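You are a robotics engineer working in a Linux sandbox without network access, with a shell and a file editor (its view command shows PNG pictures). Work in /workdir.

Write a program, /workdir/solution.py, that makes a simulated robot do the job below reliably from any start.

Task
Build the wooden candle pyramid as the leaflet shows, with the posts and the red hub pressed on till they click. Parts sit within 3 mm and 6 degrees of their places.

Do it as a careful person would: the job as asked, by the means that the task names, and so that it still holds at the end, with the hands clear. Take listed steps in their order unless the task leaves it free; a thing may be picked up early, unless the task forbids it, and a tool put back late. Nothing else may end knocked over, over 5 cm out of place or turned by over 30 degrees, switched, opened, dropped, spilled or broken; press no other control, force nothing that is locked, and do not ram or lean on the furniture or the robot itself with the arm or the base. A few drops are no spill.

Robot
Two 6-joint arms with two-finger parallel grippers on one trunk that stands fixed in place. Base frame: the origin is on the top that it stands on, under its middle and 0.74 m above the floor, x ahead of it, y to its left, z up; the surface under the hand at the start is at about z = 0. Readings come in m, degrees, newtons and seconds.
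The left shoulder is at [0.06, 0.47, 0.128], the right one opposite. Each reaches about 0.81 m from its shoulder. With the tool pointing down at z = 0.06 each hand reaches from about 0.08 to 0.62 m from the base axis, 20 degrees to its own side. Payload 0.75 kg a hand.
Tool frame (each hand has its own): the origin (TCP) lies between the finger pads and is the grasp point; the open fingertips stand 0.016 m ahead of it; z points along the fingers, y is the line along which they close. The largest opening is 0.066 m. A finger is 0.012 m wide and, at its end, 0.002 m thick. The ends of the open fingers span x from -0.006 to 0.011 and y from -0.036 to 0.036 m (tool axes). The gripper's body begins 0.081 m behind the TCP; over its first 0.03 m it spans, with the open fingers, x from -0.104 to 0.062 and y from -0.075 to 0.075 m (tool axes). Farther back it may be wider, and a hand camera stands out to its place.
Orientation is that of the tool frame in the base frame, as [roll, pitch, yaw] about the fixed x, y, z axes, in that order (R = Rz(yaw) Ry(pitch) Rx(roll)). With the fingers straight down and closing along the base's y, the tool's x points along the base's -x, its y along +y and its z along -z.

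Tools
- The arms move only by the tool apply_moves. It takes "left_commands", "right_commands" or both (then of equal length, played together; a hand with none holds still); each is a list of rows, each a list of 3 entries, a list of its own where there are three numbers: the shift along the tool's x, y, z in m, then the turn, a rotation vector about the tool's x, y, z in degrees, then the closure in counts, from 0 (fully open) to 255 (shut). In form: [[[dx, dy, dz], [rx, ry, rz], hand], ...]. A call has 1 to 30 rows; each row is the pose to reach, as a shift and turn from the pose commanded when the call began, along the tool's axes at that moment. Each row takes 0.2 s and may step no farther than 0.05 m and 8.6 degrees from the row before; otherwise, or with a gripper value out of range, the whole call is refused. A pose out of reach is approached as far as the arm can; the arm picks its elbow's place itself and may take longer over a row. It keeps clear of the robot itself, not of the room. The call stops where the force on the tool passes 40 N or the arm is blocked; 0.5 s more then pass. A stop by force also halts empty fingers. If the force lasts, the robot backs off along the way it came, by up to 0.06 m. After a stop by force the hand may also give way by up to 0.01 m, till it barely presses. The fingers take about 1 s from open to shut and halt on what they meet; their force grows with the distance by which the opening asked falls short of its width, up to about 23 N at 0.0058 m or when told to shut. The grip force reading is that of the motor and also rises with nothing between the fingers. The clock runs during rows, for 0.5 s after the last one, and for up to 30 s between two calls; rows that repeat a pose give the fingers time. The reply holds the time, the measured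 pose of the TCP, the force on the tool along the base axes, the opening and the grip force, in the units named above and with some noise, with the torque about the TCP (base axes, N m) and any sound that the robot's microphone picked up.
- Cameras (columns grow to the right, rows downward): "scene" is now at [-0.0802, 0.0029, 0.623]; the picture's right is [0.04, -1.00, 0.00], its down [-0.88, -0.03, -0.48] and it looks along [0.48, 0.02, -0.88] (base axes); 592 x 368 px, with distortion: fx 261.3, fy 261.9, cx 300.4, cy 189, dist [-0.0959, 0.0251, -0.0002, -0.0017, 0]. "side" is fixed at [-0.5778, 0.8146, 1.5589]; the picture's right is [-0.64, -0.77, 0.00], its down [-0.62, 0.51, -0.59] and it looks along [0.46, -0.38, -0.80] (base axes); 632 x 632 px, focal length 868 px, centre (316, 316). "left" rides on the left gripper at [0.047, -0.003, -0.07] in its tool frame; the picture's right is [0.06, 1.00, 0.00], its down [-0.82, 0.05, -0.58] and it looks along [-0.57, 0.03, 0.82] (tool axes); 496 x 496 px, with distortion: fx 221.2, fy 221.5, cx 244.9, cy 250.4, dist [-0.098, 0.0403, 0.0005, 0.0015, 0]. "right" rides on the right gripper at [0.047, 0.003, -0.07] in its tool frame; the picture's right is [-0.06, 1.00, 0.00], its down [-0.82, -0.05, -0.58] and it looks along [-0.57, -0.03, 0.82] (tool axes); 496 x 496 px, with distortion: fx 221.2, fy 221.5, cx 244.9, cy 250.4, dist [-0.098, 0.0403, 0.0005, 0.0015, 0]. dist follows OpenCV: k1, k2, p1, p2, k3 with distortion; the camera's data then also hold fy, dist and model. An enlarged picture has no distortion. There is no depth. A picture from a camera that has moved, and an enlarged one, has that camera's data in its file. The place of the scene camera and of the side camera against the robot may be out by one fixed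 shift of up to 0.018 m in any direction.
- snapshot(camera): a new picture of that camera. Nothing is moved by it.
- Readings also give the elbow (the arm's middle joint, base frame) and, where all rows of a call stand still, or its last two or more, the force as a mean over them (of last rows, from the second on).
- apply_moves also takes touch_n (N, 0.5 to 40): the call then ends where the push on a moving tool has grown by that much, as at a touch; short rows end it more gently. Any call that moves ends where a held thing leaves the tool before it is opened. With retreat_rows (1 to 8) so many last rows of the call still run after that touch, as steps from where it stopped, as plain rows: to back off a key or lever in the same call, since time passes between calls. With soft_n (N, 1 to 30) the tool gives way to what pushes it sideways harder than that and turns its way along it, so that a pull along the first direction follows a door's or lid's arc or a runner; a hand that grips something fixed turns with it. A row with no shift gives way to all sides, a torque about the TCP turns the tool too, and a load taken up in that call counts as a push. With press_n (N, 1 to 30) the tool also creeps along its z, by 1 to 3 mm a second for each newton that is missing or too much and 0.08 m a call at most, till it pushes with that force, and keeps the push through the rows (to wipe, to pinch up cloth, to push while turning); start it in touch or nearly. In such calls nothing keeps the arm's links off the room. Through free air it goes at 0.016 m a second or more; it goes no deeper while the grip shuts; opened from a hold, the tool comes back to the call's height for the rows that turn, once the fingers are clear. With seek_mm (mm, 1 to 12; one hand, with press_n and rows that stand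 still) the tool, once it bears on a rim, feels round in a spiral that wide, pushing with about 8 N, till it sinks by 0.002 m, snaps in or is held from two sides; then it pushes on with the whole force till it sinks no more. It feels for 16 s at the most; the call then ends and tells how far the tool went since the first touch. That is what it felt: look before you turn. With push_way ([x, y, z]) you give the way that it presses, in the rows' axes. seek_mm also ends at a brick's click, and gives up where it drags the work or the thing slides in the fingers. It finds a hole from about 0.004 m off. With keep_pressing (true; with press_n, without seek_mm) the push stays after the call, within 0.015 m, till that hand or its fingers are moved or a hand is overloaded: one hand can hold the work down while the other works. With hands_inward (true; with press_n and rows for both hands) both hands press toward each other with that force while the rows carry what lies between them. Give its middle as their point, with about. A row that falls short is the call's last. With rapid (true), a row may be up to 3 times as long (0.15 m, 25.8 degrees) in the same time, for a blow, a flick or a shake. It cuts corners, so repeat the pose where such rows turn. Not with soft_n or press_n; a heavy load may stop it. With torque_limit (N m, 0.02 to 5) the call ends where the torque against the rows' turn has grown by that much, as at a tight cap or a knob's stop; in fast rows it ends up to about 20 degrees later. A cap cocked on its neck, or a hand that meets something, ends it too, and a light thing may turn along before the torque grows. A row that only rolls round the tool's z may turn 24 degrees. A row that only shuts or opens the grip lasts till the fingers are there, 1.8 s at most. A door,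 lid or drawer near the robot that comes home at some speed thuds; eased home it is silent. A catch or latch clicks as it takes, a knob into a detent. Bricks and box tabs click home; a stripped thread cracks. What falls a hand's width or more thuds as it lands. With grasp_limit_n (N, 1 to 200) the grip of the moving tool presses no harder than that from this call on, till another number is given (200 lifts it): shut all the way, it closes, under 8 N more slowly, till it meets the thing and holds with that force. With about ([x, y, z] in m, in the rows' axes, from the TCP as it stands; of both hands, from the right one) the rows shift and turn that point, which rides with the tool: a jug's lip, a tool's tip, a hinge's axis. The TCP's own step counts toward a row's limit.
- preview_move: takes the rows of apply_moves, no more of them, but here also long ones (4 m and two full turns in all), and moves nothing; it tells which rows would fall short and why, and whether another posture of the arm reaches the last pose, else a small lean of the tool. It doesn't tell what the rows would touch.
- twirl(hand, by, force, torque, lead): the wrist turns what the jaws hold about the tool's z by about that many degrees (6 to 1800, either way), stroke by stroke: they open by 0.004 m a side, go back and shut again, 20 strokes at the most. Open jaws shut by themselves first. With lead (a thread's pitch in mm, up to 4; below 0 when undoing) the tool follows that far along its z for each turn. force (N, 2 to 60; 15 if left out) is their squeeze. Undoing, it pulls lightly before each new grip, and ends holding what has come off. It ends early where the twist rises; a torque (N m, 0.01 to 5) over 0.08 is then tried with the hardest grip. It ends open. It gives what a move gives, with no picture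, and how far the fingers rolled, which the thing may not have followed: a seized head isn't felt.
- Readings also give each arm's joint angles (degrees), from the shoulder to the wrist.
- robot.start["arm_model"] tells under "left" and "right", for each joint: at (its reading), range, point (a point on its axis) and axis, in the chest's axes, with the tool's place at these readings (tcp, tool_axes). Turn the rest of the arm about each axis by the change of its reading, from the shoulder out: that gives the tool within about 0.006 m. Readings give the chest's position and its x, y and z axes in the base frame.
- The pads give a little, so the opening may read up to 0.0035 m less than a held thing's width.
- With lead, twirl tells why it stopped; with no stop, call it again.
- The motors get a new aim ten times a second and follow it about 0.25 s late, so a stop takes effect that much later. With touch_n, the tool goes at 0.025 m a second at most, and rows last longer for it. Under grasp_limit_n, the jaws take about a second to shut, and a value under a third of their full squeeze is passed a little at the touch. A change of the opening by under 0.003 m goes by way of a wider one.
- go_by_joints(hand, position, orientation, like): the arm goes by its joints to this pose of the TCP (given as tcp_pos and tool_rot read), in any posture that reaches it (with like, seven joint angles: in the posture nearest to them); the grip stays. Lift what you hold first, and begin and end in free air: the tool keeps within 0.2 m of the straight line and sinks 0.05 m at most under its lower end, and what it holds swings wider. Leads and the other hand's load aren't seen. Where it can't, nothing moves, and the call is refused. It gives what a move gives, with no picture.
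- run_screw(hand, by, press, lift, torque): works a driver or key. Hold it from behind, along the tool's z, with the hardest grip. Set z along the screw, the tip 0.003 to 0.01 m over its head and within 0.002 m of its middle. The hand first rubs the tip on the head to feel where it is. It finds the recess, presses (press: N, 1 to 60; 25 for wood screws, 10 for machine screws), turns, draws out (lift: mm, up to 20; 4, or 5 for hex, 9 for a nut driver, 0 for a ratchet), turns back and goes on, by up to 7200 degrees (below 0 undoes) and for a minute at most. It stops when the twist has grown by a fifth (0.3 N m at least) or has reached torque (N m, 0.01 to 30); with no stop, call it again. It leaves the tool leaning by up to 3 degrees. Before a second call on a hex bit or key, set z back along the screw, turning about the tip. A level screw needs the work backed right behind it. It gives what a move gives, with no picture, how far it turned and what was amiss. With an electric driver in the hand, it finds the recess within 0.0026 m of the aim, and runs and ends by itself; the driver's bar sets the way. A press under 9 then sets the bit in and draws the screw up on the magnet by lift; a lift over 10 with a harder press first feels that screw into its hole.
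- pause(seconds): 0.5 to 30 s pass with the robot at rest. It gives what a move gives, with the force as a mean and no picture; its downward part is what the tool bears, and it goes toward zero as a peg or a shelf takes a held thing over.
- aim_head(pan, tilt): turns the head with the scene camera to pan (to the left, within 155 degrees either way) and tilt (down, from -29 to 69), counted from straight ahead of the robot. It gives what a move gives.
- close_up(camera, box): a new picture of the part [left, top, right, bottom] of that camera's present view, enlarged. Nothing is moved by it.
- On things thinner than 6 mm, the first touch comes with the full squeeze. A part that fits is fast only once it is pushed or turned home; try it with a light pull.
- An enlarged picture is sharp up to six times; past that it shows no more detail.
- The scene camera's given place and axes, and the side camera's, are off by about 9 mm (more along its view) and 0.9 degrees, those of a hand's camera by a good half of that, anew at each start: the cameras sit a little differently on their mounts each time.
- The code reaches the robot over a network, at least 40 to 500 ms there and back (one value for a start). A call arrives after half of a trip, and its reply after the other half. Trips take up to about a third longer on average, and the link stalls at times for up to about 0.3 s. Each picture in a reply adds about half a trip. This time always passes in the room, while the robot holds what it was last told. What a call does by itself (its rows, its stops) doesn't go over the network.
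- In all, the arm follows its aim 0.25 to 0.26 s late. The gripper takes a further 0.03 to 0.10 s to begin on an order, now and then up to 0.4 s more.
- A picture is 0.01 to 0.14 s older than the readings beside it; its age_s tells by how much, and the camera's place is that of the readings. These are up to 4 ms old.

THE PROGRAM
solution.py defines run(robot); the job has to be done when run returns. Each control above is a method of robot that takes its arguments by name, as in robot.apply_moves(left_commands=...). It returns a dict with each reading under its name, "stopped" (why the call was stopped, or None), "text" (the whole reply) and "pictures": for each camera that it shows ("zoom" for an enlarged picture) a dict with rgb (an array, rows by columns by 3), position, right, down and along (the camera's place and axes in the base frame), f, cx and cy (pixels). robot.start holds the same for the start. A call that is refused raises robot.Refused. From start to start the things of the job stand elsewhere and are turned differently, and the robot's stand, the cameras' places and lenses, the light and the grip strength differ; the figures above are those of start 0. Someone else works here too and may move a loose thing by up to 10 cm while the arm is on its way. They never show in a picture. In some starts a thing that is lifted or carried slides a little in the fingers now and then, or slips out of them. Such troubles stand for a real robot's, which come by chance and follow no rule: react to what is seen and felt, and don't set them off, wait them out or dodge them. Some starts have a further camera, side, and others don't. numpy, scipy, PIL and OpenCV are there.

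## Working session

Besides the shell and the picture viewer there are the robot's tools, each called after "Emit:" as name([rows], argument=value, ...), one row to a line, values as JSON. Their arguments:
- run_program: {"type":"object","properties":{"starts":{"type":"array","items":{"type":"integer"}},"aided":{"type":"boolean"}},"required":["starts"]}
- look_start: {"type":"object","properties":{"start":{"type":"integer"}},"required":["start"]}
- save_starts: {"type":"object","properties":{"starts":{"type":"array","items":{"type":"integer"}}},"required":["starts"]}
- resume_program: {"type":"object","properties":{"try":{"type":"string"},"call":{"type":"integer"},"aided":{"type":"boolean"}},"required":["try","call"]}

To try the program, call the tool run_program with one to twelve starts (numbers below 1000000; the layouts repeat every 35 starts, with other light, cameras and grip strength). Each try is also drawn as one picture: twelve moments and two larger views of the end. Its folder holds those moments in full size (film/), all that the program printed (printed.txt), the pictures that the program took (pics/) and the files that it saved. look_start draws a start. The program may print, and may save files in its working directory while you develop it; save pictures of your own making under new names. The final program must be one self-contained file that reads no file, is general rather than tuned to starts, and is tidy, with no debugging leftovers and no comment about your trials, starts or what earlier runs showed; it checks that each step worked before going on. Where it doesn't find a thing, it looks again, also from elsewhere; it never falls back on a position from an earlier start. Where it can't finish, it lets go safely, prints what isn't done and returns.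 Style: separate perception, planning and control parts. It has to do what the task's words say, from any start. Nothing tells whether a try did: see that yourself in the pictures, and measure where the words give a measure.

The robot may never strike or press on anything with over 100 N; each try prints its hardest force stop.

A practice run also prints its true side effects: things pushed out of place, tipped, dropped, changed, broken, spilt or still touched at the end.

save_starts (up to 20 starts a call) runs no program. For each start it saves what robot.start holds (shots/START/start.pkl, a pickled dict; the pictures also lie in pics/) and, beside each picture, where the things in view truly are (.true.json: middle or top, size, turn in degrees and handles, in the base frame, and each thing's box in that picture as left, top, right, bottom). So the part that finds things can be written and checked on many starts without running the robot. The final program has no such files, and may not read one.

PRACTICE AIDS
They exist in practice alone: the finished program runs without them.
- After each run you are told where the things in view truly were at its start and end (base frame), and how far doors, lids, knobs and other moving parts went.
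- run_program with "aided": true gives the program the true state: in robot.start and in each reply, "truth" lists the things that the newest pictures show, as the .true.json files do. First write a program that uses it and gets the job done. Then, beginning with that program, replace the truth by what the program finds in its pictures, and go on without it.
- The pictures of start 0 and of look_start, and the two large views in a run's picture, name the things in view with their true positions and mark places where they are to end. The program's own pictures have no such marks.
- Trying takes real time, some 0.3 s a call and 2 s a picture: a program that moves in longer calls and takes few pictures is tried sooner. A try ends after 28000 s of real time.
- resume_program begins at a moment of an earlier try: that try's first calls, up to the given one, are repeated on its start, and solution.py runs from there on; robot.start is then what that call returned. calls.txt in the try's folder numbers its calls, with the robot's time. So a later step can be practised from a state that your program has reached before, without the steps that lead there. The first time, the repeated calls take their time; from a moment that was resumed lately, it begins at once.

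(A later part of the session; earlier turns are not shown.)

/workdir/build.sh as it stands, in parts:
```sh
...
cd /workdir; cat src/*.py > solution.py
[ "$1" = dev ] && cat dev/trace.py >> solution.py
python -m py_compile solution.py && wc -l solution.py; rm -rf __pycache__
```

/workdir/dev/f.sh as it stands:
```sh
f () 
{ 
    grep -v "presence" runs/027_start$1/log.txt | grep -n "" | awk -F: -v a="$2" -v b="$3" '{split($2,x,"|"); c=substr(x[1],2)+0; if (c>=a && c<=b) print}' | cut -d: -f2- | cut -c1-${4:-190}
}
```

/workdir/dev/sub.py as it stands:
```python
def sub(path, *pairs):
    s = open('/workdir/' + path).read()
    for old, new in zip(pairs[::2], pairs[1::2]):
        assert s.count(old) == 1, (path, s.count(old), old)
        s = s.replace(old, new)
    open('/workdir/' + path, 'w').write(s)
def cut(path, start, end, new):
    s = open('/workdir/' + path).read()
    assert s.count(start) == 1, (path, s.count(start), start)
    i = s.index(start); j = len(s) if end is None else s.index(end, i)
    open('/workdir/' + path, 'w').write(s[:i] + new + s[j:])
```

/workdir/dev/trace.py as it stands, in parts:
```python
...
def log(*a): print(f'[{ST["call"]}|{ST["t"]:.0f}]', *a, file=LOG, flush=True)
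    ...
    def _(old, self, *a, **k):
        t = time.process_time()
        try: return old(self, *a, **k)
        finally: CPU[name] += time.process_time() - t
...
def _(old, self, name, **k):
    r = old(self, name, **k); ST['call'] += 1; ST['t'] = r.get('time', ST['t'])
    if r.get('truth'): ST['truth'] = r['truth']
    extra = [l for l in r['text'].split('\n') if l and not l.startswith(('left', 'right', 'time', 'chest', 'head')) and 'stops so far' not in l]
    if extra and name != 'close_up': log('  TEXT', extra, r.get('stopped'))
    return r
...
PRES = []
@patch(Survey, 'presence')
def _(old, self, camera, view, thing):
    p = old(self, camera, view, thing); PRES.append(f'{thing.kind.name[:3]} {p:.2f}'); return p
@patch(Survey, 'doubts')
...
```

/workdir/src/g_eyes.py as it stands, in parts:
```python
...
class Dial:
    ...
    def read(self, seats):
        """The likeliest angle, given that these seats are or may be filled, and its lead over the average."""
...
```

Emit:
run_program(starts=[3,4,6,7,8,12,17,11,13,14,15,16], aided=true)

```text
start 3: the program crashed; ended at 741 s after 430 calls; force stops 0; side effects: none; picture: runs/028_start3/film.png
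truly, at the start (base frame, m): pyramid base middle [0.331, -0.063, 0.016], turned -88.0 degrees; turntable middle [0.431, -0.263, 0.076], turned -6.0 degrees; wooden snowman middle [0.438, -0.43, 0.025], turned -104.0 degrees; wooden snowman middle [0.516, -0.27, 0.025], turned 99.0 degrees; wooden snowman middle [0.278, -0.387, 0.025], turned 106.0 degrees; small red candle middle [0.403, -0.35, 0.028], turned 125.0 degrees; small red candle middle [0.297, -0.289, 0.028], turned 122.0 degrees; red crossbar middle [0.275, 0.159, 0.006], turned -90.0 degrees; wooden vane middle [0.502, 0.411, 0.006], turned 67.0 degrees; wooden vane middle [0.388, 0.448, 0.006], turned 62.0 degrees; wooden vane middle [0.285, 0.347, 0.006], turned 106.0 degrees; wooden vane middle [0.369, 0.193, 0.02], turned -180.0 degrees; wooden vane middle [0.493, 0.164, 0.006], turned -58.0 degrees; wooden vane middle [0.161, 0.151, 0.006], turned 125.0 degrees; turned post middle [0.245, -0.315, 0.061], turned -87.0 degrees; turned post middle [0.505, -0.463, 0.061], turned -88.0 degrees
truly, at the end (base frame, m): pyramid base middle [0.331, -0.063, 0.016], turned -88.0 degrees; turntable middle [0.331, -0.063, 0.095], turned 84.0 degrees; wooden snowman middle [0.31, -0.09, 0.052], turned 25.0 degrees; wooden snowman middle [0.364, -0.067, 0.052], turned -86.0 degrees; wooden snowman middle [0.317, -0.032, 0.052], turned -122.0 degrees; small red candle middle [0.413, -0.061, 0.046], turned 137.0 degrees; small red candle middle [0.249, -0.065, 0.046], turned 147.0 degrees; red crossbar middle [0.33, -0.064, 0.127], turned -88.0 degrees; wooden vane middle [0.502, 0.411, 0.006], turned 67.0 degrees; wooden vane middle [0.388, 0.448, 0.006], turned 62.0 degrees; wooden vane middle [0.285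, 0.347, 0.006], turned 106.0 degrees; wooden vane middle [0.277, -0.024, 0.175], turned 144.0 degrees; wooden vane middle [0.23, 0.105, 0.006], turned -59.0 degrees; wooden vane middle [0.27, -0.09, 0.175], turned -156.0 degrees; turned post middle [0.329, 0.011, 0.077], turned -71.0 degrees; turned post middle [0.333, -0.137, 0.077], turned -42.0 degrees
Traceback (most recent call last):
  File "solution.py", line 2626, in run
    JOB = Job(robot); JOB.run()
                      ~~~~~~~^^
  File "solution.py", line 2503, in run
    self.attempt(self.advance)
    ~~~~~~~~~~~~^^^^^^^^^^^^^^
  File "solution.py", line 2490, in attempt
    action()
    ~~~~~~^^
  File "solution.py", line 2474, in advance
    self.take_next()
    ~~~~~~~~~~~~~~^^
  File "solution.py", line 2434, in take_next
    self.take_stock(self.kind_due(), self.stalls > 0)
    ~~~~~~~~~~~~~~~^^^^^^^^^^^^^^^^^^^^^^^^^^^^^^^^^^
  File "solution.py", line 2417, in take_stock
    self.find_lost()
    ~~~~~~~~~~~~~~^^
  File "solution.py", line 2386, in find_lost
    self.survey.search_seats(self.rig.head)
    ~~~~~~~~~~~~~~~~~~~~~~~~^^^^^^^^^^^^^^^
  File "solution.py", line 1325, in search_seats
    likely = self.presence(camera, view, self.suppose(camera, thing, seat.world()), 0) > 0.5
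             ~~~~~~~~~~~~~^^^^^^^^^^^^^^^^^^^^^^^^^^^^^^^^^^^^^^^^^^^^^^^^^^^^^^^^^^^^
  File "solution.py", line 2522, in new
    def new(self, *a, **k): return f(old, self, *a, **k)
                                   ~^^^^^^^^^^^^^^^^^^^^
TypeError: _() takes 5 positional arguments but 6 were given

start 4: the program crashed; ended at 510 s after 271 calls; force stops 0; side effects: none; picture: runs/028_start4/film.png
truly, at the start (base frame, m): pyramid base middle [0.286, -0.052, 0.016], turned 179.0 degrees; turntable middle [0.12, -0.264, 0.076], turned -161.0 degrees; wooden snowman middle [0.496, -0.194, 0.025], turned 146.0 degrees; wooden snowman middle [0.299, -0.411, 0.025], turned -79.0 degrees; wooden snowman middle [0.427, -0.197, 0.025], turned -53.0 degrees; small red candle middle [0.223, -0.261, 0.028], turned -21.0 degrees; small red candle middle [0.284, -0.34, 0.028], turned -66.0 degrees; red crossbar middle [0.16, 0.285, 0.006], turned 110.0 degrees; wooden vane middle [0.209, 0.482, 0.006], turned -109.0 degrees; wooden vane middle [0.319, 0.343, 0.02], turned -180.0 degrees; wooden vane middle [0.319, 0.293, 0.02], turned -180.0 degrees; wooden vane middle [0.277, 0.175, 0.006], turned -145.0 degrees; wooden vane middle [0.464, 0.13, 0.006], turned -130.0 degrees; wooden vane middle [0.095, 0.076, 0.006], turned 110.0 degrees; turned post middle [0.377, -0.284, 0.061], turned -129.0 degrees; turned post middle [0.377, -0.378, 0.061], turned -97.0 degrees
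truly, at the end (base frame, m): pyramid base middle [0.286, -0.052, 0.016], turned 179.0 degrees; turntable middle [0.286, -0.052, 0.095], turned 60.0 degrees; wooden snowman middle [0.256, -0.069, 0.052], turned 88.0 degrees; wooden snowman middle [0.286, -0.018, 0.052], turned 127.0 degrees; wooden snowman middle [0.315, -0.069, 0.052], turned 82.0 degrees; small red candle middle [0.284, -0.134, 0.046], turned -14.0 degrees; small red candle middle [0.287, 0.03, 0.046], turned -41.0 degrees; red crossbar middle [0.153, 0.281, 0.006], turned 115.0 degrees; wooden vane middle [0.209, 0.482, 0.006], turned -109.0 degrees; wooden vane middle [0.319, 0.343, 0.02], turned -180.0 degrees; wooden vane middle [0.319, 0.293, 0.02], turned -180.0 degrees; wooden vane middle [0.277, 0.175, 0.006], turned -145.0 degrees; wooden vane middle [0.464, 0.13, 0.006], turned -130.0 degrees; wooden vane middle [0.095, 0.076, 0.006], turned 110.0 degrees; turned post middle [0.36, -0.053, 0.077], turned -110.0 degrees; turned post middle [0.212, -0.051, 0.077], turned -38.0 degrees
Setback: stopped in row 6 (left hand): the held thing left the tool; the commanded pose is now the measured one
Traceback (most recent call last):
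  File "solution.py", line 2626, in run
    JOB = Job(robot); JOB.run()
                      ~~~~~~~^^
  File "solution.py", line 2503, in run
    self.attempt(self.advance)
    ~~~~~~~~~~~~^^^^^^^^^^^^^^
  File "solution.py", line 2490, in attempt
    action()
    ~~~~~~^^
  File "solution.py", line 2474, in advance
    self.take_next()
    ~~~~~~~~~~~~~~^^
  File "solution.py", line 2434, in take_next
    self.take_stock(self.kind_due(), self.stalls > 0)
    ~~~~~~~~~~~~~~~^^^^^^^^^^^^^^^^^^^^^^^^^^^^^^^^^^
  File "solution.py", line 2417, in take_stock
    self.find_lost()
    ~~~~~~~~~~~~~~^^
  File "solution.py", line 2386, in find_lost
    self.survey.search_seats(self.rig.head)
    ~~~~~~~~~~~~~~~~~~~~~~~~^^^^^^^^^^^^^^^
  File "solution.py", line 1325, in search_seats
    likely = self.presence(camera, view, self.suppose(camera, thing, seat.world()), 0) > 0.5
             ~~~~~~~~~~~~~^^^^^^^^^^^^^^^^^^^^^^^^^^^^^^^^^^^^^^^^^^^^^^^^^^^^^^^^^^^^
  File "solution.py", line 2522, in new
    def new(self, *a, **k): return f(old, self, *a, **k)
                                   ~^^^^^^^^^^^^^^^^^^^^
TypeError: _() takes 5 positional arguments but 6 were given

start 6: the program ran to its end; ended at 1174 s after 553 calls; force stops 0; side effects: none; picture: runs/028_start6/film.png
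truly, at the start (base frame, m): pyramid base middle [0.398, 0.03, 0.016], turned -91.0 degrees; turntable middle [0.426, -0.262, 0.076], turned 168.0 degrees; wooden snowman middle [0.552, -0.146, 0.025], turned -19.0 degrees; wooden snowman middle [0.116, -0.282, 0.025], turned 104.0 degrees; wooden snowman middle [0.557, -0.192, 0.025], turned -78.0 degrees; small red candle middle [0.566, -0.334, 0.028], turned 27.0 degrees; small red candle middle [0.201, -0.169, 0.028], turned -165.0 degrees; red crossbar middle [0.258, 0.281, 0.006], turned -89.0 degrees; wooden vane middle [0.275, 0.524, 0.006], turned 14.0 degrees; wooden vane middle [0.37, 0.393, 0.02], turned -180.0 degrees; wooden vane middle [0.37, 0.343, 0.02], turned -180.0 degrees; wooden vane middle [0.139, 0.196, 0.006], turned 84.0 degrees; wooden vane middle [0.494, 0.312, 0.006], turned -116.0 degrees; wooden vane middle [0.326, 0.261, 0.006], turned 36.0 degrees; turned post middle [0.24, -0.127, 0.061], turned -115.0 degrees; turned post middle [0.406, -0.38, 0.061], turned -92.0 degrees
truly, at the end (base frame, m): pyramid base middle [0.398, 0.029, 0.016], turned -90.0 degrees; turntable middle [0.398, 0.029, 0.095], turned -12.0 degrees; wooden snowman middle [0.391, -0.004, 0.052], turned 78.0 degrees; wooden snowman middle [0.372, 0.051, 0.052], turned 110.0 degrees; wooden snowman middle [0.43, 0.04, 0.052], turned 59.0 degrees; small red candle middle [0.316, 0.029, 0.046], turned 74.0 degrees; small red candle middle [0.48, 0.029, 0.046], turned 161.0 degrees; red crossbar middle [0.398, 0.029, 0.127], turned -90.0 degrees; wooden vane middle [0.401, -0.037, 0.174], turned -87.0 degrees; wooden vane middle [0.342, -0.007, 0.174], turned -147.0 degrees; wooden vane middle [0.457, -0.001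, 0.174], turned -27.0 degrees; wooden vane middle [0.453, 0.065, 0.174], turned 33.0 degrees; wooden vane middle [0.338, 0.059, 0.174], turned 153.0 degrees; wooden vane middle [0.394, 0.095, 0.175], turned 93.0 degrees; turned post middle [0.398, 0.103, 0.077], turned -85.0 degrees; turned post middle [0.398, -0.045, 0.077], turned -61.0 degrees
The pyramid is built.

start 7: the program crashed; ended at 620 s after 375 calls; force stops 0; side effects: none; picture: runs/028_start7/film.png
truly, at the start (base frame, m): pyramid base middle [0.322, 0.034, 0.016], turned -90.0 degrees; turntable middle [0.452, -0.157, 0.076], turned 90.0 degrees; wooden snowman middle [0.468, -0.076, 0.025], turned 88.0 degrees; wooden snowman middle [0.138, -0.066, 0.025], turned -160.0 degrees; wooden snowman middle [0.332, -0.153, 0.025], turned 91.0 degrees; small red candle middle [0.236, -0.108, 0.028], turned 24.0 degrees; small red candle middle [0.086, -0.231, 0.028], turned 51.0 degrees; red crossbar middle [0.456, 0.528, 0.006], turned 166.0 degrees; wooden vane middle [0.106, 0.172, 0.006], turned -125.0 degrees; wooden vane middle [0.478, 0.289, 0.006], turned 36.0 degrees; wooden vane middle [0.162, 0.354, 0.006], turned 4.0 degrees; wooden vane middle [0.366, 0.285, 0.02], turned 179.0 degrees; wooden vane middle [0.283, 0.209, 0.006], turned 14.0 degrees; wooden vane middle [0.544, 0.05, 0.006], turned -102.0 degrees; turned post middle [0.351, -0.211, 0.061], turned -66.0 degrees; turned post middle [0.384, -0.354, 0.061], turned -56.0 degrees
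truly, at the end (base frame, m): pyramid base middle [0.322, 0.034, 0.016], turned -90.0 degrees; turntable middle [0.322, 0.034, 0.095], turned -143.0 degrees; wooden snowman middle [0.355, 0.038, 0.052], turned -130.0 degrees; wooden snowman middle [0.308, 0.003, 0.052], turned -79.0 degrees; wooden snowman middle [0.301, 0.061, 0.052], turned 126.0 degrees; small red candle middle [0.24, 0.035, 0.046], turned 18.0 degrees; small red candle middle [0.404, 0.034, 0.046], turned 32.0 degrees; red crossbar middle [0.322, 0.034, 0.127], turned 90.0 degrees; wooden vane middle [0.331, -0.031, 0.175], turned -83.0 degrees; wooden vane middle [0.478, 0.289, 0.006], turned 36.0 degrees; wooden vane middle [0.162, 0.354, 0.006], turned 4.0 degrees; wooden vane middle [0.26, 0.06, 0.175], turned 157.0 degrees; wooden vane middle [0.188, 0.208, 0.006], turned 2.0 degrees; wooden vane middle [0.544, 0.05, 0.006], turned -102.0 degrees; turned post middle [0.322, -0.04, 0.077], turned -52.0 degrees; turned post middle [0.322, 0.108, 0.077], turned -162.0 degrees
Traceback (most recent call last):
  File "solution.py", line 2626, in run
    JOB = Job(robot); JOB.run()
                      ~~~~~~~^^
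  File "solution.py", line 2503, in run
    self.attempt(self.advance)
    ~~~~~~~~~~~~^^^^^^^^^^^^^^
  File "solution.py", line 2490, in attempt
    action()
    ~~~~~~^^
  File "solution.py", line 2474, in advance
    self.take_next()
    ~~~~~~~~~~~~~~^^
  File "solution.py", line 2434, in take_next
    self.take_stock(self.kind_due(), self.stalls > 0)
    ~~~~~~~~~~~~~~~^^^^^^^^^^^^^^^^^^^^^^^^^^^^^^^^^^
  File "solution.py", line 2417, in take_stock
    self.find_lost()
    ~~~~~~~~~~~~~~^^
  File "solution.py", line 2386, in find_lost
    self.survey.search_seats(self.rig.head)
    ~~~~~~~~~~~~~~~~~~~~~~~~^^^^^^^^^^^^^^^
  File "solution.py", line 1325, in search_seats
    likely = self.presence(camera, view, self.suppose(camera, thing, seat.world()), 0) > 0.5
             ~~~~~~~~~~~~~^^^^^^^^^^^^^^^^^^^^^^^^^^^^^^^^^^^^^^^^^^^^^^^^^^^^^^^^^^^^
  File "solution.py", line 2522, in new
    def new(self, *a, **k): return f(old, self, *a, **k)
                                   ~^^^^^^^^^^^^^^^^^^^^
TypeError: _() takes 5 positional arguments but 6 were given

start 8: the program crashed; ended at 854 s after 490 calls; force stops 0; side effects: none; picture: runs/028_start8/film.png
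truly, at the start (base frame, m): pyramid base middle [0.34, 0.023, 0.016], turned -90.0 degrees; turntable middle [0.288, -0.478, 0.076], turned 134.0 degrees; wooden snowman middle [0.513, 0.108, 0.025], turned 139.0 degrees; wooden snowman middle [0.232, -0.275, 0.025], turned 164.0 degrees; wooden snowman middle [0.265, -0.149, 0.025], turned -12.0 degrees; small red candle middle [0.415, -0.176, 0.028], turned 99.0 degrees; small red candle middle [0.484, 0.019, 0.028], turned 2.0 degrees; red crossbar middle [0.07, 0.129, 0.006], turned 87.0 degrees; wooden vane middle [0.369, 0.443, 0.02], turned -180.0 degrees; wooden vane middle [0.369, 0.393, 0.02], turned -180.0 degrees; wooden vane middle [0.207, 0.535, 0.006], turned 98.0 degrees; wooden vane middle [0.474, 0.324, 0.006], turned 49.0 degrees; wooden vane middle [0.486, 0.198, 0.006], turned -88.0 degrees; wooden vane middle [0.258, 0.235, 0.006], turned -72.0 degrees; turned post middle [0.367, -0.195, 0.061], turned -116.0 degrees; turned post middle [0.478, -0.355, 0.061], turned -89.0 degrees
truly, at the end (base frame, m): pyramid base middle [0.34, 0.024, 0.016], turned -91.0 degrees; turntable middle [0.339, 0.025, 0.095], turned 148.0 degrees; wooden snowman middle [0.358, 0.054, 0.052], turned 0.0 degrees; wooden snowman middle [0.305, 0.026, 0.052], turned -7.0 degrees; wooden snowman middle [0.356, -0.005, 0.052], turned -163.0 degrees; small red candle middle [0.422, 0.024, 0.046], turned 164.0 degrees; small red candle middle [0.257, 0.025, 0.046], turned -15.0 degrees; red crossbar middle [0.34, 0.025, 0.127], turned 89.0 degrees; wooden vane middle [0.395, -0.011, 0.175], turned -32.0 degrees; wooden vane middle [0.398, 0.055, 0.175], turned 28.0 degrees; wooden vane middle [0.207, 0.535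, 0.006], turned 98.0 degrees; wooden vane middle [0.474, 0.324, 0.006], turned 49.0 degrees; wooden vane middle [0.097, 0.026, 0.006], turned -87.0 degrees; wooden vane middle [0.342, 0.091, 0.175], turned 88.0 degrees; turned post middle [0.34, 0.098, 0.077], turned -43.0 degrees; turned post middle [0.339, -0.05, 0.077], turned -45.0 degrees
Traceback (most recent call last):
  File "solution.py", line 2626, in run
    JOB = Job(robot); JOB.run()
                      ~~~~~~~^^
  File "solution.py", line 2503, in run
    self.attempt(self.advance)
    ~~~~~~~~~~~~^^^^^^^^^^^^^^
  File "solution.py", line 2490, in attempt
    action()
    ~~~~~~^^
  File "solution.py", line 2474, in advance
    self.take_next()
    ~~~~~~~~~~~~~~^^
  File "solution.py", line 2434, in take_next
    self.take_stock(self.kind_due(), self.stalls > 0)
    ~~~~~~~~~~~~~~~^^^^^^^^^^^^^^^^^^^^^^^^^^^^^^^^^^
  File "solution.py", line 2417, in take_stock
    self.find_lost()
    ~~~~~~~~~~~~~~^^
  File "solution.py", line 2386, in find_lost
    self.survey.search_seats(self.rig.head)
    ~~~~~~~~~~~~~~~~~~~~~~~~^^^^^^^^^^^^^^^
  File "solution.py", line 1325, in search_seats
    likely = self.presence(camera, view, self.suppose(camera, thing, seat.world()), 0) > 0.5
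             ~~~~~~~~~~~~~^^^^^^^^^^^^^^^^^^^^^^^^^^^^^^^^^^^^^^^^^^^^^^^^^^^^^^^^^^^^
  File "solution.py", line 2522, in new
    def new(self, *a, **k): return f(old, self, *a, **k)
                                   ~^^^^^^^^^^^^^^^^^^^^
TypeError: _() takes 5 positional arguments but 6 were given

start 12: the program ran to its end; ended at 1208 s after 546 calls; force stops 0; side effects: none; picture: runs/028_start12/film.png
truly, at the start (base frame, m): pyramid base middle [0.214, -0.001, 0.016], turned 80.0 degrees; turntable middle [0.408, -0.141, 0.076], turned 92.0 degrees; wooden snowman middle [0.465, 0.01, 0.025], turned 59.0 degrees; wooden snowman middle [0.139, -0.357, 0.025], turned -72.0 degrees; wooden snowman middle [0.211, -0.463, 0.025], turned 40.0 degrees; small red candle middle [0.161, -0.15, 0.028], turned 21.0 degrees; small red candle middle [0.405, 0.086, 0.028], turned 115.0 degrees; red crossbar middle [0.182, 0.27, 0.006], turned 123.0 degrees; wooden vane middle [0.225, 0.484, 0.006], turned 20.0 degrees; wooden vane middle [0.489, 0.145, 0.006], turned 122.0 degrees; wooden vane middle [0.356, 0.339, 0.02], turned 176.0 degrees; wooden vane middle [0.494, 0.405, 0.006], turned 54.0 degrees; wooden vane middle [0.349, 0.239, 0.02], turned 176.0 degrees; wooden vane middle [0.346, 0.189, 0.02], turned 176.0 degrees; turned post middle [0.264, -0.175, 0.061], turned -100.0 degrees; turned post middle [0.339, -0.323, 0.061], turned -93.0 degrees
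truly, at the end (base frame, m): pyramid base middle [0.214, -0.001, 0.016], turned 80.0 degrees; turntable middle [0.214, -0.001, 0.095], turned -34.0 degrees; wooden snowman middle [0.199, 0.03, 0.052], turned -49.0 degrees; wooden snowman middle [0.195, -0.029, 0.052], turned 45.0 degrees; wooden snowman middle [0.248, -0.004, 0.052], turned -130.0 degrees; small red candle middle [0.295, -0.015, 0.046], turned -25.0 degrees; small red candle middle [0.133, 0.013, 0.046], turned 99.0 degrees; red crossbar middle [0.214, -0.001, 0.127], turned 80.0 degrees; wooden vane middle [0.16, 0.037, 0.175], turned 145.0 degrees; wooden vane middle [0.274, 0.027, 0.174], turned 25.0 degrees; wooden vane middle [0.269, -0.039, 0.174], turned -35.0 degrees; wooden vane middle [0.22, 0.065, 0.174], turned 85.0 degrees; wooden vane middle [0.209, -0.067, 0.175], turned -95.0 degrees; wooden vane middle [0.154, -0.029, 0.175], turned -155.0 degrees; turned post middle [0.227, 0.072, 0.077], turned -109.0 degrees; turned post middle [0.202, -0.074, 0.077], turned -44.0 degrees
The pyramid is built.

start 17: the program ran to its end; ended at 1219 s after 645 calls; force stops 0; side effects: none; picture: runs/028_start17/film.png
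truly, at the start (base frame, m): pyramid base middle [0.29, -0.005, 0.016], turned -90.0 degrees; turntable middle [0.47, -0.2, 0.076], turned -77.0 degrees; wooden snowman middle [0.35, -0.266, 0.025], turned -54.0 degrees; wooden snowman middle [0.426, -0.405, 0.025], turned -75.0 degrees; wooden snowman middle [0.232, -0.473, 0.025], turned 164.0 degrees; small red candle middle [0.502, -0.297, 0.028], turned -50.0 degrees; small red candle middle [0.209, -0.351, 0.028], turned -57.0 degrees; red crossbar middle [0.066, 0.343, 0.006], turned -167.0 degrees; wooden vane middle [0.25, 0.266, 0.006], turned 137.0 degrees; wooden vane middle [0.059, 0.222, 0.006], turned 164.0 degrees; wooden vane middle [0.438, 0.233, 0.006], turned 44.0 degrees; wooden vane middle [0.278, 0.444, 0.006], turned -52.0 degrees; wooden vane middle [0.132, -0.027, 0.006], turned 83.0 degrees; wooden vane middle [0.203, 0.183, 0.006], turned 9.0 degrees; turned post middle [0.243, -0.251, 0.061], turned -119.0 degrees; turned post middle [0.29, -0.341, 0.061], turned -93.0 degrees
truly, at the end (base frame, m): pyramid base middle [0.29, -0.005, 0.016], turned -90.0 degrees; turntable middle [0.29, -0.005, 0.095], turned 104.0 degrees; wooden snowman middle [0.281, -0.038, 0.052], turned -103.0 degrees; wooden snowman middle [0.323, 0.004, 0.052], turned 56.0 degrees; wooden snowman middle [0.266, 0.02, 0.052], turned -121.0 degrees; small red candle middle [0.208, -0.005, 0.046], turned 8.0 degrees; small red candle middle [0.372, -0.006, 0.046], turned -90.0 degrees; red crossbar middle [0.29, -0.005, 0.127], turned -90.0 degrees; wooden vane middle [0.292, 0.062, 0.175], turned 89.0 degrees; wooden vane middle [0.233, 0.03, 0.174], turned 149.0 degrees; wooden vane middle [0.346, -0.04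, 0.175], turned -31.0 degrees; wooden vane middle [0.232, -0.037, 0.174], turned -151.0 degrees; wooden vane middle [0.288, -0.071, 0.174], turned -91.0 degrees; wooden vane middle [0.348, 0.027, 0.175], turned 29.0 degrees; turned post middle [0.29, 0.069, 0.077], turned -103.0 degrees; turned post middle [0.289, -0.079, 0.077], turned -65.0 degrees
Setback: right hand out of reach, approached as far as the arm can
The pyramid is built.

start 11: the program ran to its end; ended at 1070 s after 584 calls; force stops 0; side effects: none; picture: runs/028_start11/film.png
truly, at the start (base frame, m): pyramid base middle [0.332, 0.03, 0.016], turned -89.0 degrees; turntable middle [0.393, -0.248, 0.076], turned 0.0 degrees; wooden snowman middle [0.371, -0.143, 0.025], turned -170.0 degrees; wooden snowman middle [0.191, -0.208, 0.025], turned 62.0 degrees; wooden snowman middle [0.212, -0.139, 0.025], turned -88.0 degrees; small red candle middle [0.109, -0.263, 0.028], turned -122.0 degrees; small red candle middle [0.284, -0.342, 0.028], turned 91.0 degrees; red crossbar middle [0.107, 0.089, 0.006], turned -113.0 degrees; wooden vane middle [0.508, 0.269, 0.006], turned -73.0 degrees; wooden vane middle [0.37, 0.393, 0.02], turned -180.0 degrees; wooden vane middle [0.34, 0.227, 0.006], turned -114.0 degrees; wooden vane middle [0.201, 0.48, 0.006], turned 43.0 degrees; wooden vane middle [0.219, 0.296, 0.006], turned 61.0 degrees; wooden vane middle [0.527, 0.123, 0.006], turned -112.0 degrees; turned post middle [0.315, -0.224, 0.061], turned -85.0 degrees; turned post middle [0.28, -0.285, 0.061], turned -95.0 degrees
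truly, at the end (base frame, m): pyramid base middle [0.332, 0.03, 0.016], turned -89.0 degrees; turntable middle [0.332, 0.03, 0.095], turned 82.0 degrees; wooden snowman middle [0.366, 0.026, 0.052], turned 47.0 degrees; wooden snowman middle [0.319, 0.062, 0.052], turned 103.0 degrees; wooden snowman middle [0.312, 0.003, 0.052], turned 70.0 degrees; small red candle middle [0.415, 0.031, 0.046], turned 11.0 degrees; small red candle middle [0.25, 0.029, 0.046], turned 71.0 degrees; red crossbar middle [0.333, 0.03, 0.127], turned -89.0 degrees; wooden vane middle [0.292, 0.083, 0.174], turned 127.0 degrees; wooden vane middle [0.306, -0.031, 0.174], turned -113.0 degrees; wooden vane middle [0.372, -0.023, 0.175], turned -53.0 degrees; wooden vane middle [0.266, 0.023, 0.175], turned -173.0 degrees; wooden vane middle [0.398, 0.038, 0.175], turned 7.0 degrees; wooden vane middle [0.359, 0.091, 0.175], turned 67.0 degrees; turned post middle [0.333, -0.044, 0.077], turned -55.0 degrees; turned post middle [0.332, 0.104, 0.077], turned -111.0 degrees
Setback: the vane is not in the hand as it should be
The pyramid is built.

start 13: the program ran to its end; ended at 1152 s after 635 calls; force stops 0; side effects: none; picture: runs/028_start13/film.png
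truly, at the start (base frame, m): pyramid base middle [0.383, -0.08, 0.016], turned -100.0 degrees; turntable middle [0.433, -0.299, 0.076], turned 50.0 degrees; wooden snowman middle [0.365, -0.436, 0.025], turned -39.0 degrees; wooden snowman middle [0.525, -0.545, 0.025], turned -28.0 degrees; wooden snowman middle [0.55, -0.203, 0.025], turned 43.0 degrees; small red candle middle [0.279, -0.409, 0.028], turned 130.0 degrees; small red candle middle [0.114, -0.1, 0.028], turned -150.0 degrees; red crossbar middle [0.134, 0.3, 0.006], turned -138.0 degrees; wooden vane middle [0.306, 0.424, 0.006], turned -35.0 degrees; wooden vane middle [0.37, 0.293, 0.02], turned -180.0 degrees; wooden vane middle [0.495, 0.258, 0.006], turned -43.0 degrees; wooden vane middle [0.37, 0.193, 0.02], turned -180.0 degrees; wooden vane middle [0.153, 0.024, 0.006], turned -159.0 degrees; wooden vane middle [0.37, 0.093, 0.02], turned 180.0 degrees; turned post middle [0.25, -0.338, 0.061], turned -120.0 degrees; turned post middle [0.431, -0.521, 0.061], turned -109.0 degrees
truly, at the end (base frame, m): pyramid base middle [0.383, -0.081, 0.016], turned -101.0 degrees; turntable middle [0.383, -0.081, 0.095], turned -49.0 degrees; wooden snowman middle [0.415, -0.092, 0.052], turned -107.0 degrees; wooden snowman middle [0.357, -0.103, 0.052], turned 100.0 degrees; wooden snowman middle [0.377, -0.047, 0.052], turned -125.0 degrees; small red candle middle [0.464, -0.096, 0.046], turned 156.0 degrees; small red candle middle [0.303, -0.065, 0.046], turned -130.0 degrees; red crossbar middle [0.384, -0.08, 0.127], turned 79.0 degrees; wooden vane middle [0.446, -0.102, 0.174], turned -19.0 degrees; wooden vane middle [0.32, -0.059, 0.174], turned 161.0 degrees; wooden vane middle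 [0.371, -0.016, 0.175], turned 101.0 degrees; wooden vane middle [0.396, -0.146, 0.174], turned -79.0 degrees; wooden vane middle [0.333, -0.124, 0.174], turned -139.0 degrees; wooden vane middle [0.433, -0.037, 0.174], turned 41.0 degrees; turned post middle [0.398, -0.008, 0.077], turned -103.0 degrees; turned post middle [0.369, -0.153, 0.077], turned -46.0 degrees
Setback: the vane has turned in the fingers
The pyramid is built.

start 14: the program crashed; ended at 1195 s after 699 calls; force stops 0; side effects: none; picture: runs/028_start14/film.png
truly, at the start (base frame, m): pyramid base middle [0.391, 0.032, 0.016], turned -90.0 degrees; turntable middle [0.566, -0.189, 0.076], turned -72.0 degrees; wooden snowman middle [0.391, -0.318, 0.025], turned 103.0 degrees; wooden snowman middle [0.162, -0.331, 0.025], turned -10.0 degrees; wooden snowman middle [0.445, -0.408, 0.025], turned -2.0 degrees; small red candle middle [0.205, -0.057, 0.028], turned -98.0 degrees; small red candle middle [0.244, -0.028, 0.028], turned 51.0 degrees; red crossbar middle [0.219, 0.206, 0.006], turned -1.0 degrees; wooden vane middle [0.317, 0.367, 0.006], turned 173.0 degrees; wooden vane middle [0.335, 0.506, 0.006], turned -142.0 degrees; wooden vane middle [0.465, 0.349, 0.006], turned 99.0 degrees; wooden vane middle [0.133, 0.344, 0.006], turned 16.0 degrees; wooden vane middle [0.134, 0.109, 0.006], turned -13.0 degrees; wooden vane middle [0.473, 0.212, 0.006], turned -98.0 degrees; turned post middle [0.329, -0.226, 0.061], turned -82.0 degrees; turned post middle [0.318, -0.316, 0.061], turned -101.0 degrees
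truly, at the end (base frame, m): pyramid base middle [0.391, 0.032, 0.016], turned -90.0 degrees; turntable middle [0.391, 0.033, 0.095], turned 115.0 degrees; wooden snowman middle [0.362, 0.052, 0.052], turned -84.0 degrees; wooden snowman middle [0.387, -0.002, 0.052], turned -16.0 degrees; wooden snowman middle [0.422, 0.047, 0.052], turned -70.0 degrees; small red candle middle [0.473, 0.033, 0.046], turned -128.0 degrees; small red candle middle [0.309, 0.032, 0.046], turned 69.0 degrees; red crossbar middle [0.39, 0.032, 0.127], turned -90.0 degrees; wooden vane middle [0.453, 0.01, 0.174], turned -20.0 degrees; wooden vane middle [0.34, -0.01, 0.175], turned -140.0 degrees; wooden vane middle [0.403, -0.033, 0.175], turned -80.0 degrees; wooden vane middle [0.147, -0.016, 0.006], turned 85.0 degrees; wooden vane middle [0.441, 0.075, 0.174], turned 40.0 degrees; wooden vane middle [0.328, 0.055, 0.175], turned 160.0 degrees; turned post middle [0.391, -0.042, 0.077], turned -82.0 degrees; turned post middle [0.391, 0.106, 0.077], turned -70.0 degrees
Setback: the candle has turned in the fingers
Setback: the hub is not where it was
Setback: the vane or its seat has shifted
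Traceback (most recent call last):
  File "solution.py", line 2626, in run
    JOB = Job(robot); JOB.run()
                      ~~~~~~~^^
  File "solution.py", line 2503, in run
    self.attempt(self.advance)
    ~~~~~~~~~~~~^^^^^^^^^^^^^^
  File "solution.py", line 2490, in attempt
    action()
    ~~~~~~^^
  File "solution.py", line 2474, in advance
    self.take_next()
    ~~~~~~~~~~~~~~^^
  File "solution.py", line 2434, in take_next
    self.take_stock(self.kind_due(), self.stalls > 0)
    ~~~~~~~~~~~~~~~^^^^^^^^^^^^^^^^^^^^^^^^^^^^^^^^^^
  File "solution.py", line 2417, in take_stock
    self.find_lost()
    ~~~~~~~~~~~~~~^^
  File "solution.py", line 2386, in find_lost
    self.survey.search_seats(self.rig.head)
    ~~~~~~~~~~~~~~~~~~~~~~~~^^^^^^^^^^^^^^^
  File "solution.py", line 1325, in search_seats
    likely = self.presence(camera, view, self.suppose(camera, thing, seat.world()), 0) > 0.5
             ~~~~~~~~~~~~~^^^^^^^^^^^^^^^^^^^^^^^^^^^^^^^^^^^^^^^^^^^^^^^^^^^^^^^^^^^^
  File "solution.py", line 2522, in new
    def new(self, *a, **k): return f(old, self, *a, **k)
                                   ~^^^^^^^^^^^^^^^^^^^^
TypeError: _() takes 5 positional arguments but 6 were given

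start 15: the program ran to its end; ended at 1182 s after 622 calls; force stops 0; side effects: none; picture: runs/028_start15/film.png
truly, at the start (base frame, m): pyramid base middle [0.34, 0.043, 0.016], turned 176.0 degrees; turntable middle [0.179, -0.28, 0.076], turned 55.0 degrees; wooden snowman middle [0.148, -0.109, 0.025], turned 121.0 degrees; wooden snowman middle [0.48, -0.351, 0.025], turned 172.0 degrees; wooden snowman middle [0.342, -0.38, 0.025], turned -118.0 degrees; small red candle middle [0.295, -0.103, 0.028], turned 121.0 degrees; small red candle middle [0.384, -0.484, 0.028], turned -103.0 degrees; red crossbar middle [0.17, 0.296, 0.006], turned 72.0 degrees; wooden vane middle [0.239, 0.557, 0.006], turned -33.0 degrees; wooden vane middle [0.303, 0.36, 0.006], turned 171.0 degrees; wooden vane middle [0.523, 0.07, 0.006], turned -75.0 degrees; wooden vane middle [0.497, 0.238, 0.006], turned 116.0 degrees; wooden vane middle [0.369, 0.243, 0.02], turned -180.0 degrees; wooden vane middle [0.496, 0.347, 0.006], turned -13.0 degrees; turned post middle [0.282, -0.174, 0.061], turned -104.0 degrees; turned post middle [0.401, -0.257, 0.061], turned -110.0 degrees
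truly, at the end (base frame, m): pyramid base middle [0.339, 0.046, 0.016], turned 177.0 degrees; turntable middle [0.339, 0.046, 0.095], turned 173.0 degrees; wooden snowman middle [0.367, 0.025, 0.052], turned -10.0 degrees; wooden snowman middle [0.344, 0.08, 0.052], turned 93.0 degrees; wooden snowman middle [0.308, 0.033, 0.052], turned -64.0 degrees; small red candle middle [0.344, 0.127, 0.046], turned 143.0 degrees; small red candle middle [0.334, -0.036, 0.046], turned -38.0 degrees; red crossbar middle [0.34, 0.046, 0.127], turned 177.0 degrees; wooden vane middle [0.401, 0.071, 0.175], turned 22.0 degrees; wooden vane middle [0.392, 0.005, 0.174], turned -38.0 degrees; wooden vane middle [0.331, -0.02, 0.174], turned -98.0 degrees; wooden vane middle [0.349, 0.112, 0.174], turned 82.0 degrees; wooden vane middle [0.287, 0.086, 0.174], turned 142.0 degrees; wooden vane middle [0.278, 0.02, 0.174], turned -158.0 degrees; turned post middle [0.413, 0.042, 0.077], turned -122.0 degrees; turned post middle [0.265, 0.05, 0.077], turned -66.0 degrees
The pyramid is built.

start 16: the program ran to its end; ended at 1379 s after 587 calls; force stops 0; side effects: none; picture: runs/028_start16/film.png
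truly, at the start (base frame, m): pyramid base middle [0.341, 0.008, 0.016], turned -93.0 degrees; turntable middle [0.429, -0.224, 0.076], turned -69.0 degrees; wooden snowman middle [0.257, -0.187, 0.025], turned -154.0 degrees; wooden snowman middle [0.267, -0.255, 0.025], turned -67.0 degrees; wooden snowman middle [0.195, -0.397, 0.025], turned -34.0 degrees; small red candle middle [0.546, -0.227, 0.028], turned 55.0 degrees; small red candle middle [0.49, -0.331, 0.028], turned -176.0 degrees; red crossbar middle [0.202, 0.37, 0.006], turned 174.0 degrees; wooden vane middle [0.517, 0.52, 0.006], turned -8.0 degrees; wooden vane middle [0.369, 0.393, 0.02], turned 180.0 degrees; wooden vane middle [0.228, 0.272, 0.006], turned -94.0 degrees; wooden vane middle [0.49, 0.349, 0.006], turned 99.0 degrees; wooden vane middle [0.298, 0.21, 0.006], turned 116.0 degrees; wooden vane middle [0.507, 0.224, 0.006], turned -75.0 degrees; turned post middle [0.195, -0.132, 0.061], turned -57.0 degrees; turned post middle [0.307, -0.425, 0.061], turned -77.0 degrees
truly, at the end (base frame, m): pyramid base middle [0.341, 0.008, 0.016], turned -94.0 degrees; turntable middle [0.341, 0.008, 0.095], turned 136.0 degrees; wooden snowman middle [0.364, 0.033, 0.052], turned -31.0 degrees; wooden snowman middle [0.351, -0.025, 0.052], turned 101.0 degrees; wooden snowman middle [0.308, 0.016, 0.052], turned 115.0 degrees; small red candle middle [0.259, 0.014, 0.046], turned 100.0 degrees; small red candle middle [0.423, 0.002, 0.046], turned -87.0 degrees; red crossbar middle [0.341, 0.008, 0.127], turned 86.0 degrees; wooden vane middle [0.339, 0.074, 0.175], turned 91.0 degrees; wooden vane middle [0.397, 0.042, 0.175], turned 31.0 degrees; wooden vane middle [0.342, -0.058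, 0.174], turned -89.0 degrees; wooden vane middle [0.283, 0.04, 0.174], turned 151.0 degrees; wooden vane middle [0.399, -0.024, 0.174], turned -29.0 degrees; wooden vane middle [0.284, -0.027, 0.175], turned -149.0 degrees; turned post middle [0.346, 0.082, 0.077], turned -43.0 degrees; turned post middle [0.336, -0.066, 0.077], turned -36.0 degrees
The pyramid is built.
```

```bash
cd /workdir; sed -i 's/def _(old, self, camera, view, thing):\n    p = old/X/' dev/trace.py; python - <<'E'
exec(open('/workdir/dev/sub.py').read())
sub('dev/trace.py','''def _(old, self, camera, view, thing):
    p = old(self, camera, view, thing); PRES.append(f'{thing.kind.name[:3]} {p:.2f}'); return p''','''def _(old, self, camera, view, thing, *a):
    p = old(self, camera, view, thing, *a); PRES.append(f'{thing.kind.name[:3]} {p:.2f}')
    if a: log('  in seat?', PRES[-1])
    return p''')
E
sed -i 's/027/${RUN:-028}/' dev/f.sh; cat dev/f.sh; python dev/stats.py 028; for s in 3 4 6 7 8 11 12 13 14 15 16 17; do echo == $s; grep -h "SETBACK\|FORGET\|FOUND.*XX\|DOUBTS\|FAIL" runs/028_start$s/log.txt | awk -F'[[|]' '$2>50' | sed 's/presence.*DOUBTS/DOUBTS/' | cut -c1-170; done
```

```text
f () 
{ 
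    grep -v "presence" runs/${RUN:-028}_start$1/log.txt | grep -n "" | awk -F: -v a="$2" -v b="$3" '{split($2,x,"|"); c=substr(x[1],2)+0; if (c>=a && c<=b) print}' | cut -d: -f2- | cut -c1-${4:-190}
}
== turntable: 7/12 at first try
   lined [-0.4  0.4] [0.3 0.2] after [-0.5  0.1  6.1] [0.4 0.5 0.9] z sorted [4.3 5.4 6.4 6.5 6.5 7.  7. ]
   028_start12 59 (-0.9,0.8)>(1.9,0.1,12.1) (-0.8,-0.0)>(0.8,-1.3,12.2) (-0.8,-0.4)>(0.3,0.4,7.7) 3
   028_start13 59 (-0.1,-0.9)>(2.4,0.1,10.2) (1.0,-0.2)>(0.5,-0.9,7.6) 2
   028_start17 59 (-0.0,0.7)>(2.0,2.5,12.1) (-0.7,-0.4)>(-0.1,-0.0,12.3) (-0.1,-0.1)>(1.2,0.2,6.9) 3
   028_start3 59 (-1.0,-0.6)>(0.4,1.7,11.8) (-0.6,0.1)>(-0.2,1.1,11.7) (-0.6,0.0)>(0.4,-0.1,6.5) 3
   028_start6 60 (-0.3,0.4)>(1.4,0.6,12.0) (0.8,0.4)>(0.1,1.4,8.3) 2
== snowman: 33/36 at first try
   lined [-0.  -0.1] [0.5 0.5] after [-0.3  0.1  2.2] [0.7 0.6 1.1] z sorted [2.9 3.  3.1 3.2 3.3 3.3 4.6 5.1]
   028_start15 85 (0.8,-0.2)>(0.4,-0.4,5.6) (0.4,0.2)>(-1.3,-0.1,1.5) 2
   028_start16 148 (0.5,-0.7)>(0.6,-1.0,6.7) (-0.6,-0.1)>(-1.1,0.2,6.1) (-0.6,0.7)>(1.6,0.9,5.7) (0.1,0.4)>(0.2,1.2,6.0) 7
   028_start3 151 (-0.3,-0.8)>(-0.1,-0.3,6.6) (1.0,-0.1)>(-0.3,0.2,5.8) (-1.1,0.8)>(0.2,0.8,1.8) 3
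== post: 21/24 at first try
   lined [-0.1  0. ] [0.6 0.4] after [-0.3  0.1  5.9] [0.5 0.6 0.7] z sorted [6.1 6.1 6.2 6.2 6.8 7.  7.  7.4]
   028_start14 200 (-0.6,0.2)>(1.8,-0.1,11.8) (0.5,0.6)>(2.7,0.5,10.5) (0.5,0.3)>(0.2,-0.1,4.8) 3
   028_start17 202 (-0.8,0.2)>(3.8,0.2,11.3) (-0.9,0.1)>(3.2,-0.1,12.0) (-0.6,-0.8)>(0.5,-0.3,5.9) 3
   028_start8 204 (-0.6,-1.1)>(1.3,-4.2,11.7) (0.2,0.4)>(-0.9,0.4,3.4) 2
== candle: 13/25 at first try
   lined [0.2 0.1] [0.5 0.6] after [ 0.4 -0.3  5.7] [0.6 0.5 0.7] z sorted [5.4 5.7 5.7 6.  6.  6.6 6.6 6.8]
   028_start11 272 (-0.7,0.3)>(0.8,-0.1,8.9) (-0.7,0.3)>(-0.7,-0.2,9.5) (0.7,0.4)>(1.6,-0.3,8.4) 3
   028_start13 228 (-0.9,-0.3)>(-0.2,-0.6,10.5) (1.1,0.9)>(0.0,1.0,6.2) 2
   028_start14 238 (-0.7,0.1)>(0.7,-0.0,10.3) (-0.4,-0.5)>(0.1,-0.5,10.0) (-0.6,0.3)>(1.6,-0.1,6.0) 3
   028_start14 279 (-0.1,0.8)>(0.6,0.4,10.2) (0.3,0.8)>(0.8,-1.3,9.5) (1.0,-0.9)>(2.7,-1.9,10.4) (0.3,0.7)>(0.7,-0.4,10.7) 6
   028_start14 329 (-0.2,-0.8)>(-0.1,-0.5,10.3) (0.8,-0.1)>(0.1,-1.5,10.3) (0.1,-0.8)>(1.4,-2.1,9.4) (-0.0,0.3)>(-0.4,1.1,11.0) 8
   028_start15 219 (-0.7,0.2)>(0.9,0.2,10.1) (0.2,-0.7)>(0.8,-0.5,10.0) (-0.1,-0.0)>(0.3,-0.1,6.9) 3
   028_start16 296 (0.7,-0.3)>(0.3,0.1,9.3) (0.8,0.3)>(-1.7,-0.2,5.1) 2
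   028_start17 260 (-0.7,-0.1)>(1.5,-0.1,10.9) (0.1,0.4)>(2.0,0.3,10.7) (0.1,-0.2)>(2.2,-0.2,6.2) 3
   028_start17 297 (-0.1,0.3)>(1.7,2.1,10.0) (-0.3,-0.3)>(-0.7,0.1,10.1) (0.9,-0.5)>(1.7,1.2,6.6) 3
   028_start6 236 (-0.7,-0.7)>(1.8,-0.4,10.3) (0.2,0.3)>(1.5,0.4,10.3) (-0.5,-0.3)>(1.4,1.2,8.6) (0.3,0.1)>(0.3,1.0,6.5) 4
   028_start8 248 (-0.9,-0.5)>(2.0,-0.6,10.2) (0.1,-0.6)>(1.6,1.2,5.4) 2
   028_start8 282 (-0.1,0.4)>(0.1,-0.2,9.9) (-0.7,-0.4)>(-1.7,0.4,7.3) 2
== crossbar: 10/11 at first try
   lined [-0.3  0.1] [0.4 0.3] after [-0.6 -0.1 44.2] [0.5 0.6 1.5] z sorted [43.6 44.2 44.3 44.6 44.7 44.7 45.1 47.4]
   lined [ 0.2 -0.1] [0.5 0.4] after [-0.2 -0.1  9.9] [0.7 0.6 1. ] z sorted [ 9.2  9.7  9.9 10.  10.4 10.9 11.  11.3]
   028_start8 322 (-0.2,-0.2)>(-1.7,-0.2,43.7) (-0.3,-0.4)>(-0.2,-0.0,13.8) (-0.5,0.6)>(-1.0,0.3,9.4) 3
== hub: 9/11 at first try
   lined [-0.1  0.1] [0.5 0.4] after [-0.3 -0.   7. ] [0.4 0.5 0.9] z sorted [6.2 6.4 6.7 7.  7.1 7.1 7.4 9.2]
   028_start15 320 (-0.0,0.5)>(-1.0,0.4,11.6) (-0.5,0.4)>(-0.7,1.3,11.4) (-0.0,-0.7)>(1.0,-0.3,6.6) 3
   028_start17 397 (-0.1,0.3)>(1.8,0.2,11.1) (-0.9,-0.0)>(1.2,-0.1,11.0) (-0.9,0.5)>(0.7,0.1,4.4) 3
== vane: 48/55 at first try
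   lined [ 0.1 -0. ] [0.4 0.3] after [-0.4 -0.1  6.2] [0.5 0.4 0.8] z sorted [7.  7.2 7.2 7.2 7.4 7.5 7.6 7.7]
   028_start12 517 (0.2,0.2)>(2.3,-0.1,12.7) (0.1,0.6)>(-1.8,0.6,5.9) 2
   028_start13 363 (-0.6,-0.5)>(-1.0,-0.5,12.1) (0.1,0.5)>(-1.8,1.2,7.4) 2
   028_start13 489 (0.2,0.5)>(-0.1,0.6,13.1) (-0.2,0.1)>(-1.8,0.2,12.8) 2
   028_start13 510 (0.2,-0.1)>(-0.0,-0.2,12.7) (-0.2,0.3)>(-1.7,0.1,12.5) (0.5,-0.5)>(-0.3,-0.4,5.8) 3
   028_start14 474 (-0.3,-0.3)>(-1.4,-0.4,12.4) (-0.3,0.2)>(-1.5,0.1,12.5) (0.4,-0.1)>(0.6,-0.3,6.1) 3
   028_start15 391 (1.3,2.0)>(2.4,1.8,13.6) (-0.3,-0.1)>(-1.7,-1.0,3.9) 2
   028_start15 453 (-0.6,-0.4)>(-0.7,-0.2,13.0) (-0.6,0.0)>(-2.0,0.1,13.1) (0.0,0.1)>(0.5,0.3,6.5) 3
== 3
[270|454]   DOUBTS candle
[295|490]   DOUBTS candle
[349|576]   DOUBTS candle
[378|624]   DOUBTS candle
[406|680]   DOUBTS candle
[424|731]   FORGET vane [209.  146.   12.8] yaw -61 tilt 2.4
[426|733]   DOUBTS candle
== 4
[78|155]   DOUBTS candle
[225|429]   DOUBTS candle
[253|474]   DOUBTS candle
[264|500] !!!!! SETBACK stopped in row 6 (left hand): the held thing left the tool; the commanded pose is now the measured one
[265|501]   FORGET crossbar [159.7 282.9  38.7] yaw 110 tilt 1.0
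[266|501]   DOUBTS candle
== 6
[472|975]   DOUBTS candle
[522|1098]   DOUBTS candle
[551|1171]   DOUBTS hub
== 7
[169|291]   DOUBTS snowman
[222|381]   DOUBTS candle
[249|422]   DOUBTS candle
[279|462]   DOUBTS candle
[370|610]   FORGET vane [142.8 211.9  13.4] yaw -0 tilt 1.3
== 8
[113|209]   DOUBTS snowman
[162|300]   DOUBTS snowman snowman snowman
[189|344]   DOUBTS snowman snowman snowman
[269|463]   DOUBTS snowman snowman
[306|516]   DOUBTS snowman snowman candle
[351|579]   DOUBTS candle
[379|629]   DOUBTS candle
[406|678]   DOUBTS candle
[433|731]   DOUBTS candle
[464|792]   DOUBTS candle
[484|844]   FORGET vane [98.5 70.4 13.1] yaw -90 tilt 3.0
[486|845]   DOUBTS candle
== 11
[545|969]   fit 224 left vane FAIL sup 0.12/0.18/0.11/0.09/0.25/0.10 n 229 sur 1.9 [  5.23  -1.32  -1.07 -31.36  -4.94  -7.65]
[545|969]   fit 225 left vane FAIL sup 0.07/0.12/0.07/0.11/0.06/0.11/0.13/0.15/0.08/0.20/0.12/0.08/0.14/0.07/0.13/0.13/0.19/0.15 n 214 sur 1.0 [ 7.9   4.28 -3.62 -0.11 -0
[545|969] !!!!! SETBACK the vane is not in the hand as it should be
[548|1000]   fit 226 left vane FAIL sup 0.12/0.13 n 229 sur 0.9 [-1.34  0.39  0.41  0.77 -0.88  1.01]
[582|1068]   DOUBTS hub
== 12
[288|622]   DOUBTS candle
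[319|682]   DOUBTS candle
[343|730]   DOUBTS candle
[373|792]   DOUBTS candle
[401|859]   DOUBTS candle
[429|924]   DOUBTS candle
[457|987]   DOUBTS candle
== 13
[183|323]   DOUBTS snowman
[215|376]   DOUBTS snowman
[261|441]   DOUBTS snowman candle
[289|485]   DOUBTS snowman
[509|901] !!!!! SETBACK the vane has turned in the fingers
[633|1151]   DOUBTS hub
== 14
[166|303]   DOUBTS snowman
[187|341]   DOUBTS snowman
[266|443]   DOUBTS snowman candle
[327|522] !!!!! SETBACK the candle has turned in the fingers
[396|594]   DOUBTS candle
[462|714]   fit 218 left hub FAIL sup 0.50/0.49 n 224 sur 0.3 [ 0.31  0.12  0.1  -0.06  0.06 -0.17]
[462|714] !!!!! SETBACK the hub is not where it was
[465|722] !!!!! SETBACK the vane or its seat has shifted
[546|862]   DOUBTS candle
[593|962]   DOUBTS candle
[648|1081]   DOUBTS candle
[693|1184]   FORGET vane [134.1 -59.3  14.9] yaw 84 tilt 107.6
== 15
[164|314]   DOUBTS snowman
[252|458]   DOUBTS candle
[277|497]   DOUBTS candle
[355|626]   DOUBTS candle
[620|1180]   DOUBTS candle
== 16
[284|630]   DOUBTS candle
[585|1375]   DOUBTS hub
== 17
[135|250]   DOUBTS snowman
[146|275] !!!!! SETBACK right hand out of reach, approached as far as the arm can
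```

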